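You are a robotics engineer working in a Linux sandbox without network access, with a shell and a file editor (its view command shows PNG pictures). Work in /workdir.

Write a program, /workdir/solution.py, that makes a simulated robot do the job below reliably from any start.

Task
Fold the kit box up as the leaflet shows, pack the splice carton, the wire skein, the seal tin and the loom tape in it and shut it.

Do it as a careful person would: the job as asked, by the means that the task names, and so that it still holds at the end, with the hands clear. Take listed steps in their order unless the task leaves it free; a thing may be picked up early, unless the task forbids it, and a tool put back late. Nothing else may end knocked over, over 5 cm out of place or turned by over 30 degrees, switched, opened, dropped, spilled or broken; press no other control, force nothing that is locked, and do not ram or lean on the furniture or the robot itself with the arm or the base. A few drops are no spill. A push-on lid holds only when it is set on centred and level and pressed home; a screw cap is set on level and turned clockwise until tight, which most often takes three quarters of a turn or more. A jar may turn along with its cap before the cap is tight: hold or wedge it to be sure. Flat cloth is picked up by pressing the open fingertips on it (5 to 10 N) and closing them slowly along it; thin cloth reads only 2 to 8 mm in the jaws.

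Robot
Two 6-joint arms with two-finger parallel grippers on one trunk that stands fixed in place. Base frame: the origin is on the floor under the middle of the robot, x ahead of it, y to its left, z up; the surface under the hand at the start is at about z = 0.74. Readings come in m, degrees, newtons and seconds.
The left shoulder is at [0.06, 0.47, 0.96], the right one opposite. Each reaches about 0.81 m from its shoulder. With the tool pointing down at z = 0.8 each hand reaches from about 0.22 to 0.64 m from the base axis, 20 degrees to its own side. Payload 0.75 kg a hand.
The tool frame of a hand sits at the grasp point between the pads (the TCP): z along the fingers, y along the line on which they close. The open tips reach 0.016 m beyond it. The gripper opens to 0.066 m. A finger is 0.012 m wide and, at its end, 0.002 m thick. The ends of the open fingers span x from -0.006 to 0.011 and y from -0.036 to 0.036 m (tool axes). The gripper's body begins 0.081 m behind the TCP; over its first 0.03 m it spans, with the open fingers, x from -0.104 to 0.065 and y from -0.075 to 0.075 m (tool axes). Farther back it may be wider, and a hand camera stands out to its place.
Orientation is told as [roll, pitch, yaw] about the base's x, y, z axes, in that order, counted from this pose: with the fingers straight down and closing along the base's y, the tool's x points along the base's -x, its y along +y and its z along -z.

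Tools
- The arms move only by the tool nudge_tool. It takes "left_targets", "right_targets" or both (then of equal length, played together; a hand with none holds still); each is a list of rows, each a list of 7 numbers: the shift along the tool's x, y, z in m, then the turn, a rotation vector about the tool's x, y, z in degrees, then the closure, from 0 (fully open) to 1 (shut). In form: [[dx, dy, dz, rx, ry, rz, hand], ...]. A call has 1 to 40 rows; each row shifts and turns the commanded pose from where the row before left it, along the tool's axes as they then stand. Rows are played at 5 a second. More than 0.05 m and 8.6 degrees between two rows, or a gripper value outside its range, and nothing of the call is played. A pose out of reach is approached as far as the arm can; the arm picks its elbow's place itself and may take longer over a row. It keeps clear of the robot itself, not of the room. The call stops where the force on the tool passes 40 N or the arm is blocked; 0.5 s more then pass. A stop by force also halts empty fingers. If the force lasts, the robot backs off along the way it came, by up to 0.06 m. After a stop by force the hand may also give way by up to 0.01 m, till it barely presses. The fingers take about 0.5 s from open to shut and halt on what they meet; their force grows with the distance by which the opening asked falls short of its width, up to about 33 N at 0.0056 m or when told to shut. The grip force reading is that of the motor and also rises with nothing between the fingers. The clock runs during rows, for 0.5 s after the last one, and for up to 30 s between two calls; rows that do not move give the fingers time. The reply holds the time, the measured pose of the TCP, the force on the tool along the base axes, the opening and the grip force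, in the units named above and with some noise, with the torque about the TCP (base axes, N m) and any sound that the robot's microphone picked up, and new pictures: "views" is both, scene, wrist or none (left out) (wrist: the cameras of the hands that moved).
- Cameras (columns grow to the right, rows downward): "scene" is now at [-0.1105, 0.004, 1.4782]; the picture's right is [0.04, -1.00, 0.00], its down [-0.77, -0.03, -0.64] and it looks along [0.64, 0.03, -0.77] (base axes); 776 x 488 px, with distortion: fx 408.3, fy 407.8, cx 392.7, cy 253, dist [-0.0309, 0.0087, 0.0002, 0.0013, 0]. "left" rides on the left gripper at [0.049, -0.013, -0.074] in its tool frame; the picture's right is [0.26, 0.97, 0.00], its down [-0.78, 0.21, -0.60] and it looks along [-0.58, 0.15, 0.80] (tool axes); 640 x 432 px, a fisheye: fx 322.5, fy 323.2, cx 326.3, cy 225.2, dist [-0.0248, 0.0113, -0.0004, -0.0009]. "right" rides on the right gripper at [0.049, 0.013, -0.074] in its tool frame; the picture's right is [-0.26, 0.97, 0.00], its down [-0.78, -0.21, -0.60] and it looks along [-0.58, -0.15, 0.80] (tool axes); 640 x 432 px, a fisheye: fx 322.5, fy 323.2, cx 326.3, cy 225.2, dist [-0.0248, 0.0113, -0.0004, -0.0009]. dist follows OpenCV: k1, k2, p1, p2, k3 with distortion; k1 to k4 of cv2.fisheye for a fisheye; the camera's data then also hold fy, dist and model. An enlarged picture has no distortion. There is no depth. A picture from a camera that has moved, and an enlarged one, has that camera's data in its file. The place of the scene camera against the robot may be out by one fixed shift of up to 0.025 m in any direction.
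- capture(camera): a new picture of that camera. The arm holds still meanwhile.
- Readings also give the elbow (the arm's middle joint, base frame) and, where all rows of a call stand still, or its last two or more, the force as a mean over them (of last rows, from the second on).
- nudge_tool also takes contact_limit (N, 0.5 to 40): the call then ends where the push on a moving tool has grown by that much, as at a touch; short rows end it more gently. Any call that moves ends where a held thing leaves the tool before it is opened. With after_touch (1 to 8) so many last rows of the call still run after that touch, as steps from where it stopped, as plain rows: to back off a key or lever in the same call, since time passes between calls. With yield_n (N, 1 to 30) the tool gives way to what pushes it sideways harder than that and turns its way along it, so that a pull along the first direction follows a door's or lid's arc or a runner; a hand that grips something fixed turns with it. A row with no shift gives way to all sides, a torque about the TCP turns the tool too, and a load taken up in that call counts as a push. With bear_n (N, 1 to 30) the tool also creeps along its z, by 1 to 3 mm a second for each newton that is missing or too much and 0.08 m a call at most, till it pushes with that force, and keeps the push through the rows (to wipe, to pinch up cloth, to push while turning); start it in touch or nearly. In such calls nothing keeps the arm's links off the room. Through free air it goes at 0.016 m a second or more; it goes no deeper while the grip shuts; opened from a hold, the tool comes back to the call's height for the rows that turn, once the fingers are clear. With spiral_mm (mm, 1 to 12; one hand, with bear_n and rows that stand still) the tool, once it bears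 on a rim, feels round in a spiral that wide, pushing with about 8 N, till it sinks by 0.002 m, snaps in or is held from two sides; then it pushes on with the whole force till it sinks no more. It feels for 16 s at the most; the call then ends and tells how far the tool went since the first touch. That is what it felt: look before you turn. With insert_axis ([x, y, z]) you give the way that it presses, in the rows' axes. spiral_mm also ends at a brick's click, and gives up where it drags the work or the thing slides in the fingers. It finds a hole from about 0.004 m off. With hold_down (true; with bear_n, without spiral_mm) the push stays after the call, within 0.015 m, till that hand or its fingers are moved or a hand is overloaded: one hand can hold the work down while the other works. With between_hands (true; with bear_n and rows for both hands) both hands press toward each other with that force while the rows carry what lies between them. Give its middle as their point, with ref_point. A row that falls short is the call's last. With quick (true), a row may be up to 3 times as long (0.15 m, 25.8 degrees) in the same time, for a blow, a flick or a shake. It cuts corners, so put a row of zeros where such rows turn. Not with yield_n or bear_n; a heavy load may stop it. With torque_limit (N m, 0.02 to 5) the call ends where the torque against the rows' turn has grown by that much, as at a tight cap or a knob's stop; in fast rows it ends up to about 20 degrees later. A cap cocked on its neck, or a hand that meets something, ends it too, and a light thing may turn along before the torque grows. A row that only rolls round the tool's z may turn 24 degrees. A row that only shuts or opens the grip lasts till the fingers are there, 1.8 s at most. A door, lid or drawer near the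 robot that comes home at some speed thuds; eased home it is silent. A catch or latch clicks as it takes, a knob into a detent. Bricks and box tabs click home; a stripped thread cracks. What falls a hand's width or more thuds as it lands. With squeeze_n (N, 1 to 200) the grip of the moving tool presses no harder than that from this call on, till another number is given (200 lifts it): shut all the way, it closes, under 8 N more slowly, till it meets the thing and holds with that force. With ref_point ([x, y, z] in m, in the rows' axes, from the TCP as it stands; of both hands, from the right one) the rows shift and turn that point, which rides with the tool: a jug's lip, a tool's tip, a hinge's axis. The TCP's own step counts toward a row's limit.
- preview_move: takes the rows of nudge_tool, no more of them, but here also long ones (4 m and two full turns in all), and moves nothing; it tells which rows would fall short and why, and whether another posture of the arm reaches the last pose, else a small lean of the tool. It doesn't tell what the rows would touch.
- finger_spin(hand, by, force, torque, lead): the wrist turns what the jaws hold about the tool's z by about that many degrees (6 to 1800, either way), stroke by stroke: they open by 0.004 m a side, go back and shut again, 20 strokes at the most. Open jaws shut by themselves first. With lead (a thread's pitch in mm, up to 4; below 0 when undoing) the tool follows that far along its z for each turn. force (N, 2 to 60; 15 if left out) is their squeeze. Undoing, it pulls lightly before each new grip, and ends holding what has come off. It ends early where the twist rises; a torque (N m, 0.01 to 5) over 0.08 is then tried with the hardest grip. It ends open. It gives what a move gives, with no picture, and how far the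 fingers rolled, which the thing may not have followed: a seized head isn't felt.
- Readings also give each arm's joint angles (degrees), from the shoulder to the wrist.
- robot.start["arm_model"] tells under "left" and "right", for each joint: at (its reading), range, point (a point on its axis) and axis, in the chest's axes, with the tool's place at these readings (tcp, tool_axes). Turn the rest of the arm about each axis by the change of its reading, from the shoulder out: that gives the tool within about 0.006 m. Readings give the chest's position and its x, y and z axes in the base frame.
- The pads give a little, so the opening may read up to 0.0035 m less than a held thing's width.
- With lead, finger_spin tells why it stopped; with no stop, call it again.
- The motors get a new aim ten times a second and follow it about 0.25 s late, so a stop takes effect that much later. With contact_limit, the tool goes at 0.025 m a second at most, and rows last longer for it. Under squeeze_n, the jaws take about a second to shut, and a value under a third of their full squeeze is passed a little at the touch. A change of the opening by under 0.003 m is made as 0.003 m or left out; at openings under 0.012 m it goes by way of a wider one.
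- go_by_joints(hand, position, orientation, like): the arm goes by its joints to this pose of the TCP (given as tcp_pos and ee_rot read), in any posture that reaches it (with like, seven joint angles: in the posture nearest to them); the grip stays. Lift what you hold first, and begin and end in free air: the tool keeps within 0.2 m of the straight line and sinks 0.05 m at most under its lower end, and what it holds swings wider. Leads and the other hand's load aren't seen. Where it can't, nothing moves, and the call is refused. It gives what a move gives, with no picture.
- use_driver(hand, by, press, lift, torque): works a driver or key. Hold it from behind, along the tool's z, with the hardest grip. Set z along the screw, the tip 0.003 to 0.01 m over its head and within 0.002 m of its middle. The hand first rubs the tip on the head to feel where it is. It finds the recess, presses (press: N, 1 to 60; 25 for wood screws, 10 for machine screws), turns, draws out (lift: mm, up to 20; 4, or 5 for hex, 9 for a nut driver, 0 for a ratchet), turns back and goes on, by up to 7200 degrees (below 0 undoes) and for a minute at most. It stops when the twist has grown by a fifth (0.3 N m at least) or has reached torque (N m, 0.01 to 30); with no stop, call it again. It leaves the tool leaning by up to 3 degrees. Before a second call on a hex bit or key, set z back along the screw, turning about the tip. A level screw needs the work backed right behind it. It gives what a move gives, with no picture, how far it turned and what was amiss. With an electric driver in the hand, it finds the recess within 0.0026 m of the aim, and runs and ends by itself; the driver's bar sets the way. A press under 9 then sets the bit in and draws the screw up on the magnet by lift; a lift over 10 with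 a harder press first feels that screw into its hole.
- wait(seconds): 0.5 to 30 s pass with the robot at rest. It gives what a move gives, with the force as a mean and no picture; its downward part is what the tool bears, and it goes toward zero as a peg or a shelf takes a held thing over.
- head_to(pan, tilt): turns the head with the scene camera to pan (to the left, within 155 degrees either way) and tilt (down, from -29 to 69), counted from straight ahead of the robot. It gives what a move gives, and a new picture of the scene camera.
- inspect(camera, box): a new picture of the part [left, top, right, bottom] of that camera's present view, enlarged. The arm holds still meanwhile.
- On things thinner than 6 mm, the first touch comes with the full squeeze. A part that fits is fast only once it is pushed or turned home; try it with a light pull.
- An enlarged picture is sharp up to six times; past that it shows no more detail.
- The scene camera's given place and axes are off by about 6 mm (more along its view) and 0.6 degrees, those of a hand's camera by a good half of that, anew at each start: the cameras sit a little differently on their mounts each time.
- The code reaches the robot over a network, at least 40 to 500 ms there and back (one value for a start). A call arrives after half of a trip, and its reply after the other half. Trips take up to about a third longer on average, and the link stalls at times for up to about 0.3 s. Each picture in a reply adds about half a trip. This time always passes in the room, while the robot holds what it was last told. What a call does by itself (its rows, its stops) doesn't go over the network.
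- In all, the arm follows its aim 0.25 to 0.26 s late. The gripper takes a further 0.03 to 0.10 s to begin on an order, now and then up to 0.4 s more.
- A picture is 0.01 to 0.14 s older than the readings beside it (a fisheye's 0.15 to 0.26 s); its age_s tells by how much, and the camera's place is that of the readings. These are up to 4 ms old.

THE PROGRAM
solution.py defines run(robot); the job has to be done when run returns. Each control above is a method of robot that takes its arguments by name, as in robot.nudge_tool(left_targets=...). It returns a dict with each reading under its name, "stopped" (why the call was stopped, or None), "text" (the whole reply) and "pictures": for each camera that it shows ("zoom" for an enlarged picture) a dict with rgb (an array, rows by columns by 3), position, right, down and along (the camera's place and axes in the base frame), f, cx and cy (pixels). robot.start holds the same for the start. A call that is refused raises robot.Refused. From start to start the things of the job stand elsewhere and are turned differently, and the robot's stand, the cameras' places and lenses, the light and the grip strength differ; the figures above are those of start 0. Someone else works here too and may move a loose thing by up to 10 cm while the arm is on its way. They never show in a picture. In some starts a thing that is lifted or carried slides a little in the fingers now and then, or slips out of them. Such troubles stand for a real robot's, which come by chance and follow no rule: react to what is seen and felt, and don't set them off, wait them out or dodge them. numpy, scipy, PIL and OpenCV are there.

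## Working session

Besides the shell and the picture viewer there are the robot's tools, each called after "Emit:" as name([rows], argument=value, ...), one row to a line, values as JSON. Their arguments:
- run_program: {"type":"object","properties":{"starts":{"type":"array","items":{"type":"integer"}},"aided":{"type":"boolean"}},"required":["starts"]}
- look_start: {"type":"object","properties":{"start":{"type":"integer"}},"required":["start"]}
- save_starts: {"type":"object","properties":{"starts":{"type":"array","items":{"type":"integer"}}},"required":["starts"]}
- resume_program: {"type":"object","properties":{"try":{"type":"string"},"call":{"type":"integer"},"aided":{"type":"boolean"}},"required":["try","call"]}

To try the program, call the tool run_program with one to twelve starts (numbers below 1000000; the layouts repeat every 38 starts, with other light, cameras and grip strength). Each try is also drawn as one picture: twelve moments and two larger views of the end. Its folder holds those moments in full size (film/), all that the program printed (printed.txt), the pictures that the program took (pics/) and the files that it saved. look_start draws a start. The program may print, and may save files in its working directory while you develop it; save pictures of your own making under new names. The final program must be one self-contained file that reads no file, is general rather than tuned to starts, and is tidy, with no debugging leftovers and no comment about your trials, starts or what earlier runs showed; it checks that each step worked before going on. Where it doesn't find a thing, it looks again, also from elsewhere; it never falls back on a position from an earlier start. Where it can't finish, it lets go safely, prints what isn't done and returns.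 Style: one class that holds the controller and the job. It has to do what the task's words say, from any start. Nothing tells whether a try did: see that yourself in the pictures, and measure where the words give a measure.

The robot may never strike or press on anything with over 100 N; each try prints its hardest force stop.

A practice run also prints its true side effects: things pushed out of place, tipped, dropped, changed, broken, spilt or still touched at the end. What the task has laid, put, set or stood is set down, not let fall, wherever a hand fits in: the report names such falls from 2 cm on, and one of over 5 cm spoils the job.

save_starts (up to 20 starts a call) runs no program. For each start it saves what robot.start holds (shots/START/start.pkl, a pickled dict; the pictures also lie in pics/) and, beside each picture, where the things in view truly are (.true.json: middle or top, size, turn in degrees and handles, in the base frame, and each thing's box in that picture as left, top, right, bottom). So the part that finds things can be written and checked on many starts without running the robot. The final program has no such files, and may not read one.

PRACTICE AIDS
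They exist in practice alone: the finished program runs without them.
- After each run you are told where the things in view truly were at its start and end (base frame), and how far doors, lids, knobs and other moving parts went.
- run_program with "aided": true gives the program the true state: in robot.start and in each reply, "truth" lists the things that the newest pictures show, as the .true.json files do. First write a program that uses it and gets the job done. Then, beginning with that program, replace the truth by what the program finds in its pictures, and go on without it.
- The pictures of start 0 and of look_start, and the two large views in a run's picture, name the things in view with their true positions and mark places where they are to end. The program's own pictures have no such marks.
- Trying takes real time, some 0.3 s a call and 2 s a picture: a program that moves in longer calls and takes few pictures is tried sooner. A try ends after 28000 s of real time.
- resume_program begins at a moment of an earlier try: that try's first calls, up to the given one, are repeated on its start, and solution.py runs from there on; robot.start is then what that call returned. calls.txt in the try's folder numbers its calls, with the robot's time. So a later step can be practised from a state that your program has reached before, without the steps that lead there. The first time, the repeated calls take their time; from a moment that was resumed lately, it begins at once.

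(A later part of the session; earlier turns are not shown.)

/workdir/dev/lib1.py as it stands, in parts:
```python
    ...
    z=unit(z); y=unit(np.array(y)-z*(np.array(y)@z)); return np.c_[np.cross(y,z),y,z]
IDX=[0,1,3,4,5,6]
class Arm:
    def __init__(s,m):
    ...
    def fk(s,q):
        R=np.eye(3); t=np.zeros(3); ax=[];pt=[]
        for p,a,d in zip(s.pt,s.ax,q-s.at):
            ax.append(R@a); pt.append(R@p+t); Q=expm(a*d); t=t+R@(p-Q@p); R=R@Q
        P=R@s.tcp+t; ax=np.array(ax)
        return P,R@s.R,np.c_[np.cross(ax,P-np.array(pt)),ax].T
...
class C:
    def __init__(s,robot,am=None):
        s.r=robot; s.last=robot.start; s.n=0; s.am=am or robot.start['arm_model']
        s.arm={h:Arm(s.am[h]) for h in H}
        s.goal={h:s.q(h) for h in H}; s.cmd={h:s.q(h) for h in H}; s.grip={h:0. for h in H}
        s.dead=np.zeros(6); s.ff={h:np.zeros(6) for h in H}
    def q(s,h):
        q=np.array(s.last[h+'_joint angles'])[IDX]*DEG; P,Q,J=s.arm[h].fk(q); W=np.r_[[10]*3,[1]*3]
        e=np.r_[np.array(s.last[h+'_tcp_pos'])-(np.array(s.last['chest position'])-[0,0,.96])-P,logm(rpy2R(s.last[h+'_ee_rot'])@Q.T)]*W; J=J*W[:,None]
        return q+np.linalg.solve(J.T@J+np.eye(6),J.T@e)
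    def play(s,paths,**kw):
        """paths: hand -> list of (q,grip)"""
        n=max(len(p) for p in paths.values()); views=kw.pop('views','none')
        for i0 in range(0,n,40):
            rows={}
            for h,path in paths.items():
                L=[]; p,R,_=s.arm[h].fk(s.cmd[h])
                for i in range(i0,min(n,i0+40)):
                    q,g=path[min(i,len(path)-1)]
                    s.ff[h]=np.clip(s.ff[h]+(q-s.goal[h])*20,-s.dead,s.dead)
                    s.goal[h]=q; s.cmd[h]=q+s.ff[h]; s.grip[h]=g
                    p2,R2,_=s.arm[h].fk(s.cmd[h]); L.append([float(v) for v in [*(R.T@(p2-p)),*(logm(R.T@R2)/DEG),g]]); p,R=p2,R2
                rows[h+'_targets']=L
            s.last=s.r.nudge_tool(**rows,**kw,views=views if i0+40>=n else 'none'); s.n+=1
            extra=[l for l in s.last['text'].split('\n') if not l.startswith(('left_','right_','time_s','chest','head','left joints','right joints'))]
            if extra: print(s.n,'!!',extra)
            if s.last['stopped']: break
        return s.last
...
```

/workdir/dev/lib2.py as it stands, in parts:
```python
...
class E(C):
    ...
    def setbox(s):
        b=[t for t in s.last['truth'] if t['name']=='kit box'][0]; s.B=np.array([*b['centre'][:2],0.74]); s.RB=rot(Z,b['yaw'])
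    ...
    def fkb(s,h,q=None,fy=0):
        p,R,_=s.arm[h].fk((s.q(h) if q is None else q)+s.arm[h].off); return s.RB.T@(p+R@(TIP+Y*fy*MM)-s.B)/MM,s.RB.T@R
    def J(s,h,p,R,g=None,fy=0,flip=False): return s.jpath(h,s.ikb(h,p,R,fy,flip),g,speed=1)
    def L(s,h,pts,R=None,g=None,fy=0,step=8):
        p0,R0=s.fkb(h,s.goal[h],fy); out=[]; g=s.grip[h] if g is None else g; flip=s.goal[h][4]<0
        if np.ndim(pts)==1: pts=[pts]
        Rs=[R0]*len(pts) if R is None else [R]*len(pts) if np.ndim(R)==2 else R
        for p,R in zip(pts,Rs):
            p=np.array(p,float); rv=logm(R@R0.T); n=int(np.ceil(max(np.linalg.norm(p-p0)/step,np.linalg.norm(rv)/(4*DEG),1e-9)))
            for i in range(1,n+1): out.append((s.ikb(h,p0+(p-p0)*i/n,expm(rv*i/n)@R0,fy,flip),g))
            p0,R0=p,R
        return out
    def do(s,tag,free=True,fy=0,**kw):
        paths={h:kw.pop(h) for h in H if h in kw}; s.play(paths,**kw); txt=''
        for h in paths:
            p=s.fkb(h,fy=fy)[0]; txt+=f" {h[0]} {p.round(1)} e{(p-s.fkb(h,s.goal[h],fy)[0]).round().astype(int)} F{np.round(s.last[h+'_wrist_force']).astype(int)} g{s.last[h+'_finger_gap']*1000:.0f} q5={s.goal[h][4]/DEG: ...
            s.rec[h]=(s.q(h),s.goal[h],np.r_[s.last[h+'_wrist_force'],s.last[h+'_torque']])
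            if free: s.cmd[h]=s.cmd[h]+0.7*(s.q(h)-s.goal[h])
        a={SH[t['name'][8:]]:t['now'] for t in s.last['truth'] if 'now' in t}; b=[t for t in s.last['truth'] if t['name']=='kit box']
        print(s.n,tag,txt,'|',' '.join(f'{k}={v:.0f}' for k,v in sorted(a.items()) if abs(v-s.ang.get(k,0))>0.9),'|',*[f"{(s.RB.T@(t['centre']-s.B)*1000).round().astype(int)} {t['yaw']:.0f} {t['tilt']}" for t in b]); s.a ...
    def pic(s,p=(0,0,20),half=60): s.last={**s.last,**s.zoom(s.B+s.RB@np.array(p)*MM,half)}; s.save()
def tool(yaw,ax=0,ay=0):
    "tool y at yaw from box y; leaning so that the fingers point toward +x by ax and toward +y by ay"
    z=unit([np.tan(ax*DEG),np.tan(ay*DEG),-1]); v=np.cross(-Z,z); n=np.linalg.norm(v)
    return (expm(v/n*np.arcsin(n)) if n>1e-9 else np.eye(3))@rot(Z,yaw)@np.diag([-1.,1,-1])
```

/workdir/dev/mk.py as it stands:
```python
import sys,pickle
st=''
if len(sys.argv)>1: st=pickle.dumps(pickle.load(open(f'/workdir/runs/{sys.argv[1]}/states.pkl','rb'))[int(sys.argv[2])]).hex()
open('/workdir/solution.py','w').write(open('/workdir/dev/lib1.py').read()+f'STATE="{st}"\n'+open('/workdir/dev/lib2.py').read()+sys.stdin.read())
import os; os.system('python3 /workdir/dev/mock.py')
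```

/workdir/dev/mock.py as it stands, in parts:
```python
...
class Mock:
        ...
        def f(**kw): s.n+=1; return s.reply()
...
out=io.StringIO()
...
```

```bash
cd /workdir; python3 dev/mk.py 009_start23 1 <<'E'
def run(robot):
    import io,contextlib
    c=E(robot); l,r=H; rng=np.random.default_rng(1); log=[]
    for k,(pl,pr,a) in enumerate([([-70,430,0],[-70,-240,0],5),([100,420,0],[-60,-400,0],-10)]):
      with contextlib.redirect_stdout(io.StringIO()):
        P={l:np.array(pl),r:np.array(pr)}
        c.do('above',**{h:c.J(h,P[h]+Z*60,tool(0,a,0),1) for h in H})
        c.do('above',**{h:c.L(h,P[h]+Z*8) for h in H})
        for i in range(24):
            d=np.r_[rng.uniform(-1,1,2)*[5,22],-rng.uniform(6,18)]
            paths={h:c.L(h,P[h]+d) for h in H}
            c.do('p',0,**{h:p+p[-1:]*5 for h,p in paths.items()})
            for h in H: log.append((h,k,c.q(h),c.cmd[h],c.ff[h]/c.dead,c.arm[h].fk(c.q(h))[2],np.r_[c.last.get(h+'_mean force',c.last[h+'_wrist_force']),c.last[h+'_torque']],c.fkb(h)[0]))
        c.do('above',**{h:c.L(h,P[h]+Z*60) for h in H})
    pickle.dump(log,open('log.pkl','wb'))
E
cat > dev/stiff.py <<'E'
import sys,pickle,glob; sys.path.insert(0,'dev')
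from lib1 import *
from scipy.optimize import least_squares
np.set_printoptions(precision=2)
log=pickle.load(open('runs/012_start23/log.pkl','rb'))
for h in H:
  for k in (0,1):
    L=[x for x in log if x[0]==h and x[1]==k]
    E=np.array([x[2]-x[3] for x in L]); T=np.array([x[5].T@x[6] for x in L]); S=np.array([x[4] for x in L]); out=[]
    for j in range(6):
        A=np.c_[E[:,j],np.ones(len(L))]; w=np.linalg.lstsq(A,T[:,j],rcond=None)[0]; out.append('%.0f(r%.2f)'%(w[0],np.corrcoef(E[:,j],T[:,j])[0,1]))
    Fz=np.array([x[6][2] for x in L]); z=np.array([x[7][2] for x in L])
    print(h,k,*out,'z vs F',np.polyfit(Fz,z,1),Fz.min(),Fz.max())
E
```

```text
mock ok
```

Emit:
resume_program(try="runs/009_start23", call=1, aided=true)

```text
start 23: the program ran to its end; ended at 128 s after 54 calls; force stops 4, the hardest at 62 N; side effects: none; picture: runs/012_start23/film.png
truly, at the start (base frame, m): kit box middle [0.432, -0.057, 0.741], turned -1.0 degrees; splice carton middle [0.453, -0.357, 0.75], turned 33.0 degrees; kit box inside top [0.432, -0.056, 0.743], turned -1.0 degrees; wire skein middle [0.481, 0.477, 0.749], turned 26.0 degrees; seal tin middle [0.55, -0.429, 0.749], turned 114.0 degrees; loom tape middle [0.636, -0.446, 0.749], turned 163.0 degrees; kit box left back ear middle [0.319, 0.066, 0.741], turned to 0.0 degrees (shut 90.0, open 0.0); kit box back wall middle [0.435, 0.063, 0.741], turned to -0.0 degrees (shut 90.0, open 0.0); kit box left side middle [0.316, -0.054, 0.741], turned to 0.0 degrees (shut 90.0, open 0.0); kit box inner wall middle [0.427, -0.232, 0.741], turned to 0.0 degrees (shut 90.0, open 0.0); kit box left lid wing middle [0.332, 0.185, 0.741], turned to 0.0 degrees (shut 90.0, open 0.0);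 kit box wall top middle [0.428, -0.206, 0.741], turned to -0.0 degrees (shut 90.0, open 0.0); kit box lid middle [0.438, 0.179, 0.741], turned to 0.0 degrees (shut 90.0, open 0.0); kit box left front ear middle [0.313, -0.177, 0.741], turned to -0.0 degrees (shut 90.0, open 0.0); kit box front wall middle [0.429, -0.178, 0.741], turned to -0.0 degrees (shut 90.0, open 0.0); kit box right back ear middle [0.55, 0.06, 0.741], turned to 0.0 degrees (shut 90.0, open 0.0)
truly, at the end (base frame, m): kit box middle [0.432, -0.057, 0.741], turned -1.0 degrees; splice carton middle [0.453, -0.357, 0.75], turned 33.0 degrees; kit box inside top [0.432, -0.056, 0.743], turned -1.0 degrees; wire skein middle [0.481, 0.477, 0.749], turned 26.0 degrees; seal tin middle [0.55, -0.429, 0.749], turned 114.0 degrees; loom tape middle [0.636, -0.446, 0.749], turned 163.0 degrees; kit box lid flap middle [0.441, 0.29, 0.741], turned to 0.0 degrees (shut 90.0, open 0.0); kit box right lid wing middle [0.544, 0.179, 0.741], turned to 0.0 degrees (shut 90.0, open 0.0); kit box lid middle [0.438, 0.179, 0.741], turned to 0.0 degrees (shut 90.0, open 0.0); kit box inner wall middle [0.427, -0.232, 0.741], turned to 0.0 degrees (shut 90.0, open 0.0); kit box wall top middle [0.428, -0.206, 0.741], turned to -0.0 degrees (shut 90.0, open 0.0); kit box left lid wing middle [0.332, 0.185, 0.741], turned to 0.0 degrees (shut 90.0, open 0.0); kit box left front ear middle [0.313, -0.177, 0.741], turned to -0.0 degrees (shut 90.0, open 0.0); kit box front wall middle [0.429, -0.178, 0.741], turned to -0.0 degrees (shut 90.0, open 0.0); kit box right back ear middle [0.55, 0.06, 0.741], turned to 0.0 degrees (shut 90.0, open 0.0); kit box back wall middle [0.435, 0.063, 0.741], turned to -0.0 degrees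 (shut 90.0, open 0.0)
truly, parts that move: kit box left back ear turns from 90 (shut) to 0 (open) degrees: 0 at the start, 0 to 0 on the way, 0 at the end; kit box back wall turns from 90 (shut) to 0 (open) degrees: -0 at the start, -0 to -0 on the way, -0 at the end; kit box left side turns from 90 (shut) to 0 (open) degrees: 0 at the start, 0 to 0 on the way, 0 at the end; kit box inner wall turns from 90 (shut) to 0 (open) degrees: 0 at the start, 0 to 0 on the way, 0 at the end; kit box left lid wing turns from 90 (shut) to 0 (open) degrees: 0 at the start, 0 to 0 on the way, 0 at the end; kit box wall top turns from 90 (shut) to 0 (open) degrees: -0 at the start, -0 to -0 on the way, -0 at the end; kit box lid turns from 90 (shut) to 0 (open) degrees: 0 at the start, 0 to 0 on the way, 0 at the end; kit box left front ear turns from 90 (shut) to 0 (open) degrees: -0 at the start, -0 to -0 on the way, -0 at the end
```

```bash
cd /workdir; python3 dev/stiff.py
```

```text
left 0 17(r0.27) 11(r0.07) 121(r0.47) 7(r0.22) -9(r-0.07) 0(r0.07) z vs F [-0.24  5.13] -2.25 28.51
left 1 53(r0.88) 6(r0.07) 78(r0.69) 23(r0.60) -46(r-0.38) 4(r0.46) z vs F [-0.28  3.14] -2.07 8.1
right 0 61(r0.92) -25(r-0.16) 48(r0.58) 36(r0.65) 14(r0.10) 1(r0.18) z vs F [-0.15  6.31] -2.1 37.97
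right 1 56(r0.96) 61(r0.55) 125(r0.91) 60(r0.91) 82(r0.39) 3(r0.55) z vs F [-0.35  6.99] -2.14 15.4
```

```bash
cd /workdir; cat > dev/stiff.py <<'E'
import sys,pickle,glob; sys.path.insert(0,'dev')
from lib1 import *
from scipy.stats import theilslopes
np.set_printoptions(precision=1)
log=pickle.load(open('runs/012_start23/log.pkl','rb'))
for h in H:
  for k in (0,1):
    L=[x for x in log if x[0]==h and x[1]==k]
    E=np.diff([x[2]-x[3] for x in L],axis=0); T=np.diff([x[5].T@x[6] for x in L],axis=0)
    print(h,k,np.array([theilslopes(T[:,j],E[:,j])[0] for j in range(6)]))
    if h=='right':
        for x in L[:8]: print('   ',(x[2]-x[3])/DEG,x[5].T@x[6],x[6][:3],x[7])
E
python3 dev/stiff.py; grep -v 'nudge_tool$' runs/012_start23/calls.txt | cut -c1-300
```

```text
left 0 [ 37.9  38.4 176.6   4.  -13.9   1.6]
left 1 [ 45.4  -6.5 124.8  13.8 -80.2   3.3]
right 0 [48.6 22.7 79.5  5.7 -5.7  2.2]
    [-1.9 -2.9  1.5  0.4  1.6 -2.2] [-0.9 -4.   0.9 -0.4  1.8 -0.1] [-5.  -6.  16.6] [ -68.6 -233.     2.4]
    [-1.3 -2.2  0.6  0.5  2.4 -2.3] [ 0.8 -0.3 -0.9  0.2 -0.5 -0. ] [ 0.8  2.8 -0.4] [ -66.6 -258.3    2.4]
    [-2.  -3.6  1.1  0.2  3.3 -2.7] [-1.1 -5.2  1.6 -0.3  2.5 -0. ] [-8.3 -7.8 22.9] [ -65.9 -258.1    2.4]
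    [-4.6 -3.5  1.1 -0.5  3.4 -3.5] [-3.8 -4.7  1.6 -1.3  2.6 -0.1] [ -3.7 -14.8  20.8] [ -66.2 -258.5    2.4]
    [-0.9 -2.1  0.8  0.   2.4 -1.5] [-0.1  0.1  0.6  0.   0.4  0. ] [-1.1 -0.9  0.6] [ -70.8 -234.6    4.6]
    [ 0.6 -1.8 -0.2  0.8  2.3 -1.6] [ 1.9 -2.1 -2.1  0.5 -0.7  0. ] [-0.2  6.5  4.7] [ -72.3 -252.8    2.4]
    [-0.7 -3.7  0.5  0.9  3.  -2.7] [ 1.1 -7.1  0.3  0.4  1.9 -0. ] [-10.5  -1.9  27.8] [ -70.9 -252.9    2.3]
    [-1.7 -4.6  1.4  0.2  3.3 -3.2] [-0.3 -9.3  1.5 -0.1  3.2 -0. ] [-14.2  -8.7  38. ] [ -71.9 -253.     2.4]
right 1 [ 47.5  41.4 129.4  56.6  85.2   3.8]
    [ 0.6 -3.3  0.5  0.1  3.1  0.6] [ 0.4 -2.6 -0.6  0.2  0.7  0. ] [-1.3  1.3  9.3] [ -57.3 -400.7    3.4]
    [-0.5 -3.  -0.2 -0.3  3.   0.2] [-1.1 -1.4 -1.9 -0.5 -0.6  0. ] [ 3.8 -3.4  2.2] [ -62.5 -394.5    3.3]
    [-1.  -3.7  1.2 -0.6  3.1  0.2] [-1.4 -1.1  2.5 -0.7  2.  -0. ] [-7.5 -5.2  8.8] [ -62.8 -389.3    3.4]
    [ 0.7 -2.2 -0.2  0.1  3.2  0.6] [ 0.1  0.1 -0.8 -0.  -0.6 -0.1] [ 2.1  0.4 -1.9] [ -65.8 -385.3    8.3]
    [ 2.5 -4.2  1.2  0.8  3.2  0.8] [ 1.9 -1.5  1.4  0.9  1.4 -0. ] [-5.8  6.   8.7] [ -61.2 -404.9    3.5]
    [ 0.4 -2.3  0.1 -0.3  3.   0.3] [ 0.   0.2 -0.6 -0.1 -0.4 -0. ] [ 1.9 -0.1 -1.8] [ -68.  -403.2    6.7]
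    [ 0.7 -3.6  0.7  0.1  2.9  0.7] [-0.   0.1  0.7  0.1  0.4  0. ] [-1.9  0.1  0.9] [ -60.4 -410.8    6.8]
    [ 0.4 -2.5  0.   0.1  3.3  0.1] [-0.   0.2 -0.7 -0.1 -0.4 -0. ] [ 2.1 -0.2 -1.7] [ -67.4 -407.     6.7]
```

```bash
cd /workdir; python3 - <<'E'
s=open('dev/lib1.py').read()
s=s.replace("""                    q,g=path[min(i,len(path)-1)]
                    s.ff[h]=np.clip(s.ff[h]+(q-s.goal[h])*20,-s.dead,s.dead)
                    s.goal[h]=q; s.cmd[h]=q+s.ff[h]; s.grip[h]=g
""","""                    q,g,*F=path[min(i,len(path)-1)]; s.F[h]=F=F[0] if F else np.zeros(3)
                    _,Q,J=s.arm[h].fk(q); push=J.T@np.r_[F,np.cross(Q[:,2]*0.016,F)]/STIFF
                    s.ff[h]=np.clip(s.ff[h]+(q+push-s.goal[h]-s.push[h])*10,-s.dead,s.dead); s.push[h]=push
                    s.goal[h]=q; s.cmd[h]=q+s.ff[h]+push; s.grip[h]=g
""").replace("s.dead=np.zeros(6);","s.F={h:np.zeros(3) for h in H}; s.push={h:np.zeros(6) for h in H}; s.dead=np.zeros(6);").replace("IDX=[0,1,3,4,5,6]\n","IDX=[0,1,3,4,5,6]; STIFF=np.array([46,240,150,60,200,30.])\n")
open('dev/lib1.py','w').write(s)
s=open('dev/lib2.py').read()
s=s.replace("fy=0,step=8):","fy=0,step=8,F=(0,0,0)):").replace("        for p,R in zip(pts,Rs):\n","        Fs=[F]*len(pts) if np.ndim(F)==1 else F; F0=s.F[h]\n        for p,R,F in zip(pts,Rs,Fs):\n            F=s.RB@F\n")
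s=s.replace("/(4*DEG),1e-9)","/(4*DEG),np.linalg.norm(F-F0)/4,1e-9)").replace("fy,flip),g))\n            p0,R0=p,R","fy,flip),g,F0+(F-F0)*i/n))\n            p0,R0,F0=p,R,F")
open('dev/lib2.py','w').write(s)
E
python3 dev/mk.py 009_start23 5 <<'E'
def run(robot):
    c=E(robot); l,r=H
    RR=tool(-90,-10,30); fy=33; y=-55
    c.do('up',1,left=c.L(l,[[40,110,20],[10,-20,20],[10,-20,8]],tool(60,10,-30)))
    c.do('press',0,left=c.L(l,[[10,-20,2]]*2,F=[[0,0,0],[0,0,-15]]))
    c.setbox()
    for z in (10,4): c.do('down',z>5,right=c.L(r,[148,y,z],RR,fy=fy),fy=fy)
    c.do('in',0,right=c.L(r,[140,y,5],fy=fy,F=[-3,0,-1]),fy=fy)
    c.do('in',0,right=c.L(r,[140,y,5],fy=fy,F=[-7,0,0]),fy=fy)
    arc=lambda a,rad=35:[91.5+rad*np.cos(a*DEG),y,5+rad*np.sin(a*DEG)]
    for a in (5,10,15,22,30):
        c.do(f'lift{a}',0,right=c.L(r,arc(a,48),fy=fy,F=[-7,0,1]),fy=fy)
    c.pic(); a0=30
    for a in (50,70,90,50,110,60,130,70):
        c.do(f'arc{a}',0,right=c.L(r,[arc(t) for t in np.linspace(a0,a,5)[1:]],fy=fy,step=5),fy=fy); a0=a
        if a in(35,110): c.pic()
    c.pic()
E
```

```text
mock ok
```

Emit:
resume_program(try="runs/009_start23", call=5, aided=true)

```text
start 23: the program ran to its end; ended at 53 s after 22 calls; force stops 0; side effects: rk box is still touched; picture: runs/013_start23/film.png
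truly, at the start (base frame, m): kit box middle [0.432, -0.057, 0.741], turned -1.0 degrees; splice carton middle [0.453, -0.357, 0.75], turned 33.0 degrees; kit box inside top [0.432, -0.056, 0.743], turned -1.0 degrees; wire skein middle [0.481, 0.477, 0.749], turned 26.0 degrees; seal tin middle [0.55, -0.429, 0.749], turned 114.0 degrees; loom tape middle [0.636, -0.446, 0.749], turned 163.0 degrees; kit box left back ear middle [0.319, 0.066, 0.741], turned to 0.0 degrees (shut 90.0, open 0.0); kit box back wall middle [0.435, 0.063, 0.741], turned to -0.0 degrees (shut 90.0, open 0.0); kit box left side middle [0.316, -0.054, 0.741], turned to 0.0 degrees (shut 90.0, open 0.0); kit box inner wall middle [0.427, -0.232, 0.741], turned to 0.0 degrees (shut 90.0, open 0.0); kit box left lid wing middle [0.332, 0.185, 0.741], turned to 0.0 degrees (shut 90.0, open 0.0); kit box wall top middle [0.428, -0.206, 0.741], turned to -0.0 degrees (shut 90.0, open 0.0); kit box lid middle [0.438, 0.179, 0.741], turned to 0.0 degrees (shut 90.0, open 0.0); kit box left front ear middle [0.313, -0.177, 0.741], turned to -0.0 degrees (shut 90.0, open 0.0); kit box front wall middle [0.429, -0.178, 0.741], turned to -0.0 degrees (shut 90.0, open 0.0); kit box right back ear middle [0.55, 0.06, 0.741], turned to 0.0 degrees (shut 90.0, open 0.0)
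truly, at the end (base frame, m): kit box middle [0.427, -0.057, 0.741], turned -3.0 degrees; splice carton middle [0.453, -0.357, 0.75], turned 33.0 degrees; kit box inside top [0.427, -0.055, 0.743], turned -3.0 degrees; wire skein middle [0.481, 0.477, 0.749], turned 26.0 degrees; seal tin middle [0.55, -0.429, 0.749], turned 114.0 degrees; loom tape middle [0.636, -0.446, 0.749], turned 163.0 degrees; kit box right front ear middle [0.535, -0.185, 0.742], turned to 0.0 degrees (shut 90.0, open 0.0); kit box right side middle [0.542, -0.063, 0.742], turned to 0.2 degrees (shut 90.0, open 0.0); kit box front wall middle [0.42, -0.177, 0.742], turned to 0.1 degrees (shut 90.0, open 0.0); kit box wall top middle [0.419, -0.205, 0.742], turned to -0.0 degrees (shut 90.0, open 0.0); kit box left side middle [0.311, -0.05, 0.742], turned to 0.0 degrees (shut 90.0, open 0.0); kit box back wall middle [0.434, 0.064, 0.741], turned to 0.0 degrees (shut 90.0, open 0.0); kit box inner wall middle [0.417, -0.231, 0.742], turned to -0.0 degrees (shut 90.0, open 0.0); kit box right back ear middle [0.549, 0.057, 0.742], turned to 0.0 degrees (shut 90.0, open 0.0); kit box left front ear middle [0.305, -0.172, 0.742], turned to 0.0 degrees (shut 90.0, open 0.0); kit box left back ear middle [0.318, 0.07, 0.742], turned to 0.0 degrees (shut 90.0, open 0.0)
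truly, parts that move: kit box left back ear turns from 90 (shut) to 0 (open) degrees: 0 at the start, 0 to 0 on the way, 0 at the end; kit box back wall turns from 90 (shut) to 0 (open) degrees: -0 at the start, -0 to -0 on the way, 0 at the end; kit box left side turns from 90 (shut) to 0 (open) degrees: 0 at the start, 0 to 0 on the way, 0 at the end; kit box inner wall turns from 90 (shut) to 0 (open) degrees: 0 at the start, 0 to 0 on the way, -0 at the end; kit box left lid wing turns from 90 (shut) to 0 (open) degrees: 0 at the start, 0 to 0 on the way, 0 at the end; kit box wall top turns from 90 (shut) to 0 (open) degrees: -0 at the start, -0 to -0 on the way, -0 at the end; kit box lid turns from 90 (shut) to 0 (open) degrees: 0 at the start, 0 to 0 on the way, 0 at the end; kit box left front ear turns from 90 (shut) to 0 (open) degrees: -0 at the start, -0 to -0 on the way, 0 at the end
6 up  l [ 10.2 -20.5   7.9] e[ 0 -1  0] F[-3  3  2] g0 q5=35 |  | [ 1 -1  2] -1 0
7 press  l [  9.6 -20.1   1. ] e[ 0  0 -1] F[ 4 -7 19] g0 q5=35 |  | [0 0 1] -2 0
8 down  r [147.3 -56.    9.7] e[-1 -1  0] F[-4 -1  0] g66 q5=68 |  | [0 0 1] -1 0
9 down  r [150.  -54.6   5.6] e[2 0 2] F[-5 -3  3] g66 q5=68 |  | [0 0 1] -1 0
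10 in  r [143.2 -56.6   5.2] e[ 3 -2  0] F[11  3  0] g66 q5=66 |  | [0 0 1] -2 0
11 in  r [142.2 -57.5   5.3] e[ 2 -3  0] F[13 -1  2] g66 q5=66 |  | [-1  0  1] -2 0
12 lift5  r [140.3 -58.    5.9] e[ 1 -3 -3] F[15  1 -2] g66 q5=66 |  | [-2  1  1] -2 0
13 lift10  r [140.1 -58.2   8.1] e[ 1 -3 -5] F[15  2 -3] g66 q5=67 | Sf=4 | [-3  1  1] -2 0
14 lift15  r [139.3 -58.9  10. ] e[ 1 -4 -7] F[14  1 -4] g66 q5=67 | Sf=6 | [-3  1  1] -2 0
15 lift22  r [136.6 -60.   14.3] e[ 1 -5 -9] F[16  1 -4] g66 q5=67 | Sf=10 | [-4  1  1] -3 0
16 lift30  r [135.3 -60.4  18.3] e[  2  -5 -11] F[15  1 -6] g66 q5=67 | Sf=15 | [-5  0  1] -3 0
18 arc50  r [112.2 -57.1  25.4] e[-2 -2 -6] F[ 5  2 -1] g66 q5=63 | Sf=0 | [-5  0  1] -3 0
19 arc70  r [101.6 -56.8  32.5] e[-2 -2 -5] F[ 4  2 -1] g66 q5=62 |  | [-5  0  1] -3 0
20 arc90  r [ 90.6 -57.2  34. ] e[-1 -2 -6] F[ 4  2 -1] g66 q5=60 |  | [-5  0  1] -3 0
21 arc50  r [113.2 -53.8  32.1] e[-1  1  0] F[-5 -1  1] g66 q5=63 |  | [-5  0  1] -3 0
22 arc110  r [ 78.7 -58.5  32.2] e[-1 -3 -6] F[ 3  2 -2] g66 q5=58 |  | [-5  0  1] -3 0
24 arc60  r [107.6 -54.1  34.9] e[-1  1  0] F[-4 -1  0] g66 q5=63 |  | [-5  0  1] -3 0
25 arc130  r [ 69.2 -56.3  26.8] e[ 0 -1 -5] F[ 4  3 -2] g66 q5=56 |  | [-5  0  1] -3 0
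26 arc70  r [102.7 -54.   36.5] e[-1  1 -1] F[-4 -2  1] g66 q5=62 |  | [-5  0  1] -3 0
```

```bash
cd /workdir; sed -n '1p;16,17p;$p' runs/013_start23/calls.txt; python3 dev/mk.py 013_start23 16 <<'E'
def run(robot):
    c=E(robot); l,r=H
    fy=33; y=-57
    c.setbox()
    arc=lambda a,rad=35:[91.5+rad*np.cos(a*DEG),y,5+rad*np.sin(a*DEG)]
    def F(a,n,t): return [-n*np.cos(a*DEG)-t*np.sin(a*DEG),0,-n*np.sin(a*DEG)+t*np.cos(a*DEG)]
    for a in (30,40,50,60):
        c.do(f'lift{a}',0,right=c.L(r,arc(a,48),fy=fy,F=F(a,7,3)),fy=fy)
    c.pic(); a0=60
    for a in (70,90,30,110,40,130,50):
        c.do(f'arc{a}',0,right=c.L(r,[arc(t) for t in np.linspace(a0,a,5)[1:]],fy=fy,step=5,F=F(a,0,3*(a>a0))),fy=fy); a0=a
        if a in(35,110): c.pic()
    c.pic()
E
```

```text
1 8.5 s nudge_tool
16 35.9 s nudge_tool
17 36.0 s inspect
27 53.1 s inspect
mock ok
```

Emit:
resume_program(try="runs/013_start23", call=16, aided=true)

```text
start 23: the program ran to its end; ended at 59 s after 14 calls; force stops 0; side effects: rk box is still touched; picture: runs/014_start23/film.png
truly, at the start (base frame, m): kit box middle [0.432, -0.057, 0.741], turned -1.0 degrees; splice carton middle [0.453, -0.357, 0.75], turned 33.0 degrees; kit box inside top [0.432, -0.056, 0.743], turned -1.0 degrees; wire skein middle [0.481, 0.477, 0.749], turned 26.0 degrees; seal tin middle [0.55, -0.429, 0.749], turned 114.0 degrees; loom tape middle [0.636, -0.446, 0.749], turned 163.0 degrees; kit box left back ear middle [0.319, 0.066, 0.741], turned to 0.0 degrees (shut 90.0, open 0.0); kit box back wall middle [0.435, 0.063, 0.741], turned to -0.0 degrees (shut 90.0, open 0.0); kit box left side middle [0.316, -0.054, 0.741], turned to 0.0 degrees (shut 90.0, open 0.0); kit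 box inner wall middle [0.427, -0.232, 0.741], turned to 0.0 degrees (shut 90.0, open 0.0); kit box left lid wing middle [0.332, 0.185, 0.741], turned to 0.0 degrees (shut 90.0, open 0.0); kit box wall top middle [0.428, -0.206, 0.741], turned to -0.0 degrees (shut 90.0, open 0.0); kit box lid middle [0.438, 0.179, 0.741], turned to 0.0 degrees (shut 90.0, open 0.0); kit box left front ear middle [0.313, -0.177, 0.741], turned to -0.0 degrees (shut 90.0, open 0.0); kit box front wall middle [0.429, -0.178, 0.741], turned to -0.0 degrees (shut 90.0, open 0.0); kit box right back ear middle [0.55, 0.06, 0.741], turned to 0.0 degrees (shut 90.0, open 0.0)
truly, at the end (base frame, m): kit box middle [0.427, -0.057, 0.741], turned -3.0 degrees; splice carton middle [0.453, -0.357, 0.75], turned 33.0 degrees; kit box inside top [0.427, -0.055, 0.743], turned -3.0 degrees; wire skein middle [0.481, 0.477, 0.749], turned 26.0 degrees; seal tin middle [0.55, -0.429, 0.749], turned 114.0 degrees; loom tape middle [0.636, -0.446, 0.749], turned 163.0 degrees; kit box right front ear middle [0.535, -0.185, 0.742], turned to 0.0 degrees (shut 90.0, open 0.0); kit box right side middle [0.542, -0.063, 0.742], turned to 0.2 degrees (shut 90.0, open 0.0); kit box front wall middle [0.42, -0.177, 0.742], turned to 0.1 degrees (shut 90.0, open 0.0); kit box wall top middle [0.418, -0.205, 0.742], turned to -0.0 degrees (shut 90.0, open 0.0); kit box left side middle [0.311, -0.05, 0.742], turned to 0.0 degrees (shut 90.0, open 0.0); kit box back wall middle [0.434, 0.064, 0.741], turned to 0.0 degrees (shut 90.0, open 0.0); kit box inner wall middle [0.417, -0.231, 0.742], turned to -0.0 degrees (shut 90.0, open 0.0); kit box right back ear middle [0.549, 0.057, 0.742], turned to 0.0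 degrees (shut 90.0, open 0.0); kit box left front ear middle [0.305, -0.172, 0.742], turned to 0.0 degrees (shut 90.0, open 0.0); kit box left back ear middle [0.318, 0.07, 0.742], turned to 0.0 degrees (shut 90.0, open 0.0)
truly, parts that move: kit box left back ear turns from 90 (shut) to 0 (open) degrees: 0 at the start, 0 to 0 on the way, 0 at the end; kit box back wall turns from 90 (shut) to 0 (open) degrees: -0 at the start, -0 to -0 on the way, 0 at the end; kit box left side turns from 90 (shut) to 0 (open) degrees: 0 at the start, 0 to 0 on the way, 0 at the end; kit box inner wall turns from 90 (shut) to 0 (open) degrees: 0 at the start, 0 to 0 on the way, -0 at the end; kit box left lid wing turns from 90 (shut) to 0 (open) degrees: 0 at the start, 0 to 0 on the way, 0 at the end; kit box wall top turns from 90 (shut) to 0 (open) degrees: -0 at the start, -0 to -0 on the way, -0 at the end; kit box lid turns from 90 (shut) to 0 (open) degrees: 0 at the start, 0 to 0 on the way, 0 at the end; kit box left front ear turns from 90 (shut) to 0 (open) degrees: -0 at the start, -0 to -0 on the way, 0 at the end
17 lift30  r [ 97.1 -29.7  11.9] e[-36  27 -17] F[ 5  3 -2] g66 q5=65 | Sf=0 | [0 0 1] -3 0
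18 lift40  r [ 96.4 -37.1  17.3] e[-32  20 -19] F[ 4  1 -1] g66 q5=65 |  | [0 0 1] -3 0
19 lift50  r [ 92.  -39.8  21.7] e[-30  17 -20] F[ 4  2 -1] g66 q5=65 |  | [0 0 1] -3 0
20 lift60  r [ 87.3 -42.1  26.3] e[-28  15 -20] F[ 4  2 -2] g66 q5=64 |  | [0 0 1] -3 0
22 arc70  r [ 91.6 -50.2  31.4] e[-12   7  -6] F[ 4  3 -1] g66 q5=61 |  | [0 0 1] -3 0
23 arc90  r [ 78.5 -49.9  32. ] e[-13   7  -8] F[ 4  2 -2] g66 q5=59 |  | [0 0 1] -3 0
24 arc30  r [121.1 -55.8  22.6] e[-1  1  0] F[-4 -2  2] g66 q5=63 |  | [0 0 1] -3 0
25 arc110  r [ 66.4 -50.7  28.2] e[-13   6 -10] F[ 3  2 -1] g66 q5=57 |  | [0 0 1] -3 0
27 arc40  r [117.4 -55.6  26.7] e[-1  1 -1] F[-4 -2  1] g66 q5=63 |  | [0 0 1] -3 0
28 arc130  r [ 57.3 -52.4  21.3] e[-12   5 -11] F[ 3  2 -2] g66 q5=55 |  | [0 0 1] -3 0
29 arc50  r [112.9 -56.2  32.6] e[-1  1  1] F[-4 -2  1] g66 q5=62 |  | [0 0 1] -3 0
```

```bash
cd /workdir; python3 dev/mk.py 009_start23 5 <<'E'
def run(robot):
    c=E(robot); l,r=H
    c.do('up',1,left=c.L(l,[[40,110,20],[0,85,20],[0,85,8]],tool(60,5,-20)))
    c.do('drag',0,left=c.L(l,[[0,85,2],[-32,85,2],[-32,85,2],[-32,85,20]],F=[[0,0,-3],[0,0,-3],[0,0,0],[0,0,0]]))
    c.setbox()
    c.do('up',1,left=c.L(l,[[-40,70,20],[-40,70,8]]))
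    c.do('press',0,left=c.L(l,[[-40,70,2]]*2,F=[[0,0,0],[0,0,-15]]))
    c.setbox(); fy=-33; y=-30; RR=tool(-90,20,10)
    c.do('above',right=c.J(r,[-160,y,60],RR,0,fy),fy=fy)
    c.do('down',right=c.L(r,[-160,y,-15],fy=fy),fy=fy)
    def F(a,n,t): return [n*np.cos(a*DEG)+t*np.sin(a*DEG),0,-n*np.sin(a*DEG)+t*np.cos(a*DEG)]
    for p in ([-130,y,-13],[-128,y,-5],[-126,y,3],[-124,y,10],[-120,y,16]):
        c.do('in',0,right=c.L(r,p,fy=fy,F=[3,0,2]),fy=fy)
    c.pic()
    arc=lambda a,rad=33:[-91.5-rad*np.cos(a*DEG),y,3+rad*np.sin(a*DEG)]
    a0=25
    for a in (45,5,70,20,90,30,110,50,130,60,145,70):
        c.do(f'arc{a}',0,right=c.L(r,[arc(t) for t in np.linspace(a0,a,5)[1:]],fy=fy,step=5,F=F(a,0,3*(a>a0))),fy=fy); a0=a
        if a in(35,110): c.pic()
    c.pic()
    for i in range(2): c.last=robot.wait(seconds=20); c.n+=1; c.do('wait',0,right=c.L(r,arc(70),fy=fy),fy=fy)
E
```

```text
66 q5=33 |  | [0 0 1] -1 0
10 above  r [-160.9  -30.1   63.2] e[-1  0  3] F[ 0 -1  0] g66 q5=35 |  | [0 0 1] -1 0
11 down  r [-160.1  -29.   -20.1] e[ 0  1 -5] F[ 0 -1  0] g66 q5=25 |  | [0 0 1] -1 0

['  File "/workdir/solution.py", line 140, in run'] AssertionError(array([ -0. ,  -0. ,  -0. ,   0.3,  -0.4, 108.6,   0. ]))WARN 10 right [ 65.  23. 110. -30.  35. 177.]
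WARN 11 right [ 65.  35. 110. -41.  25. 190.]
```

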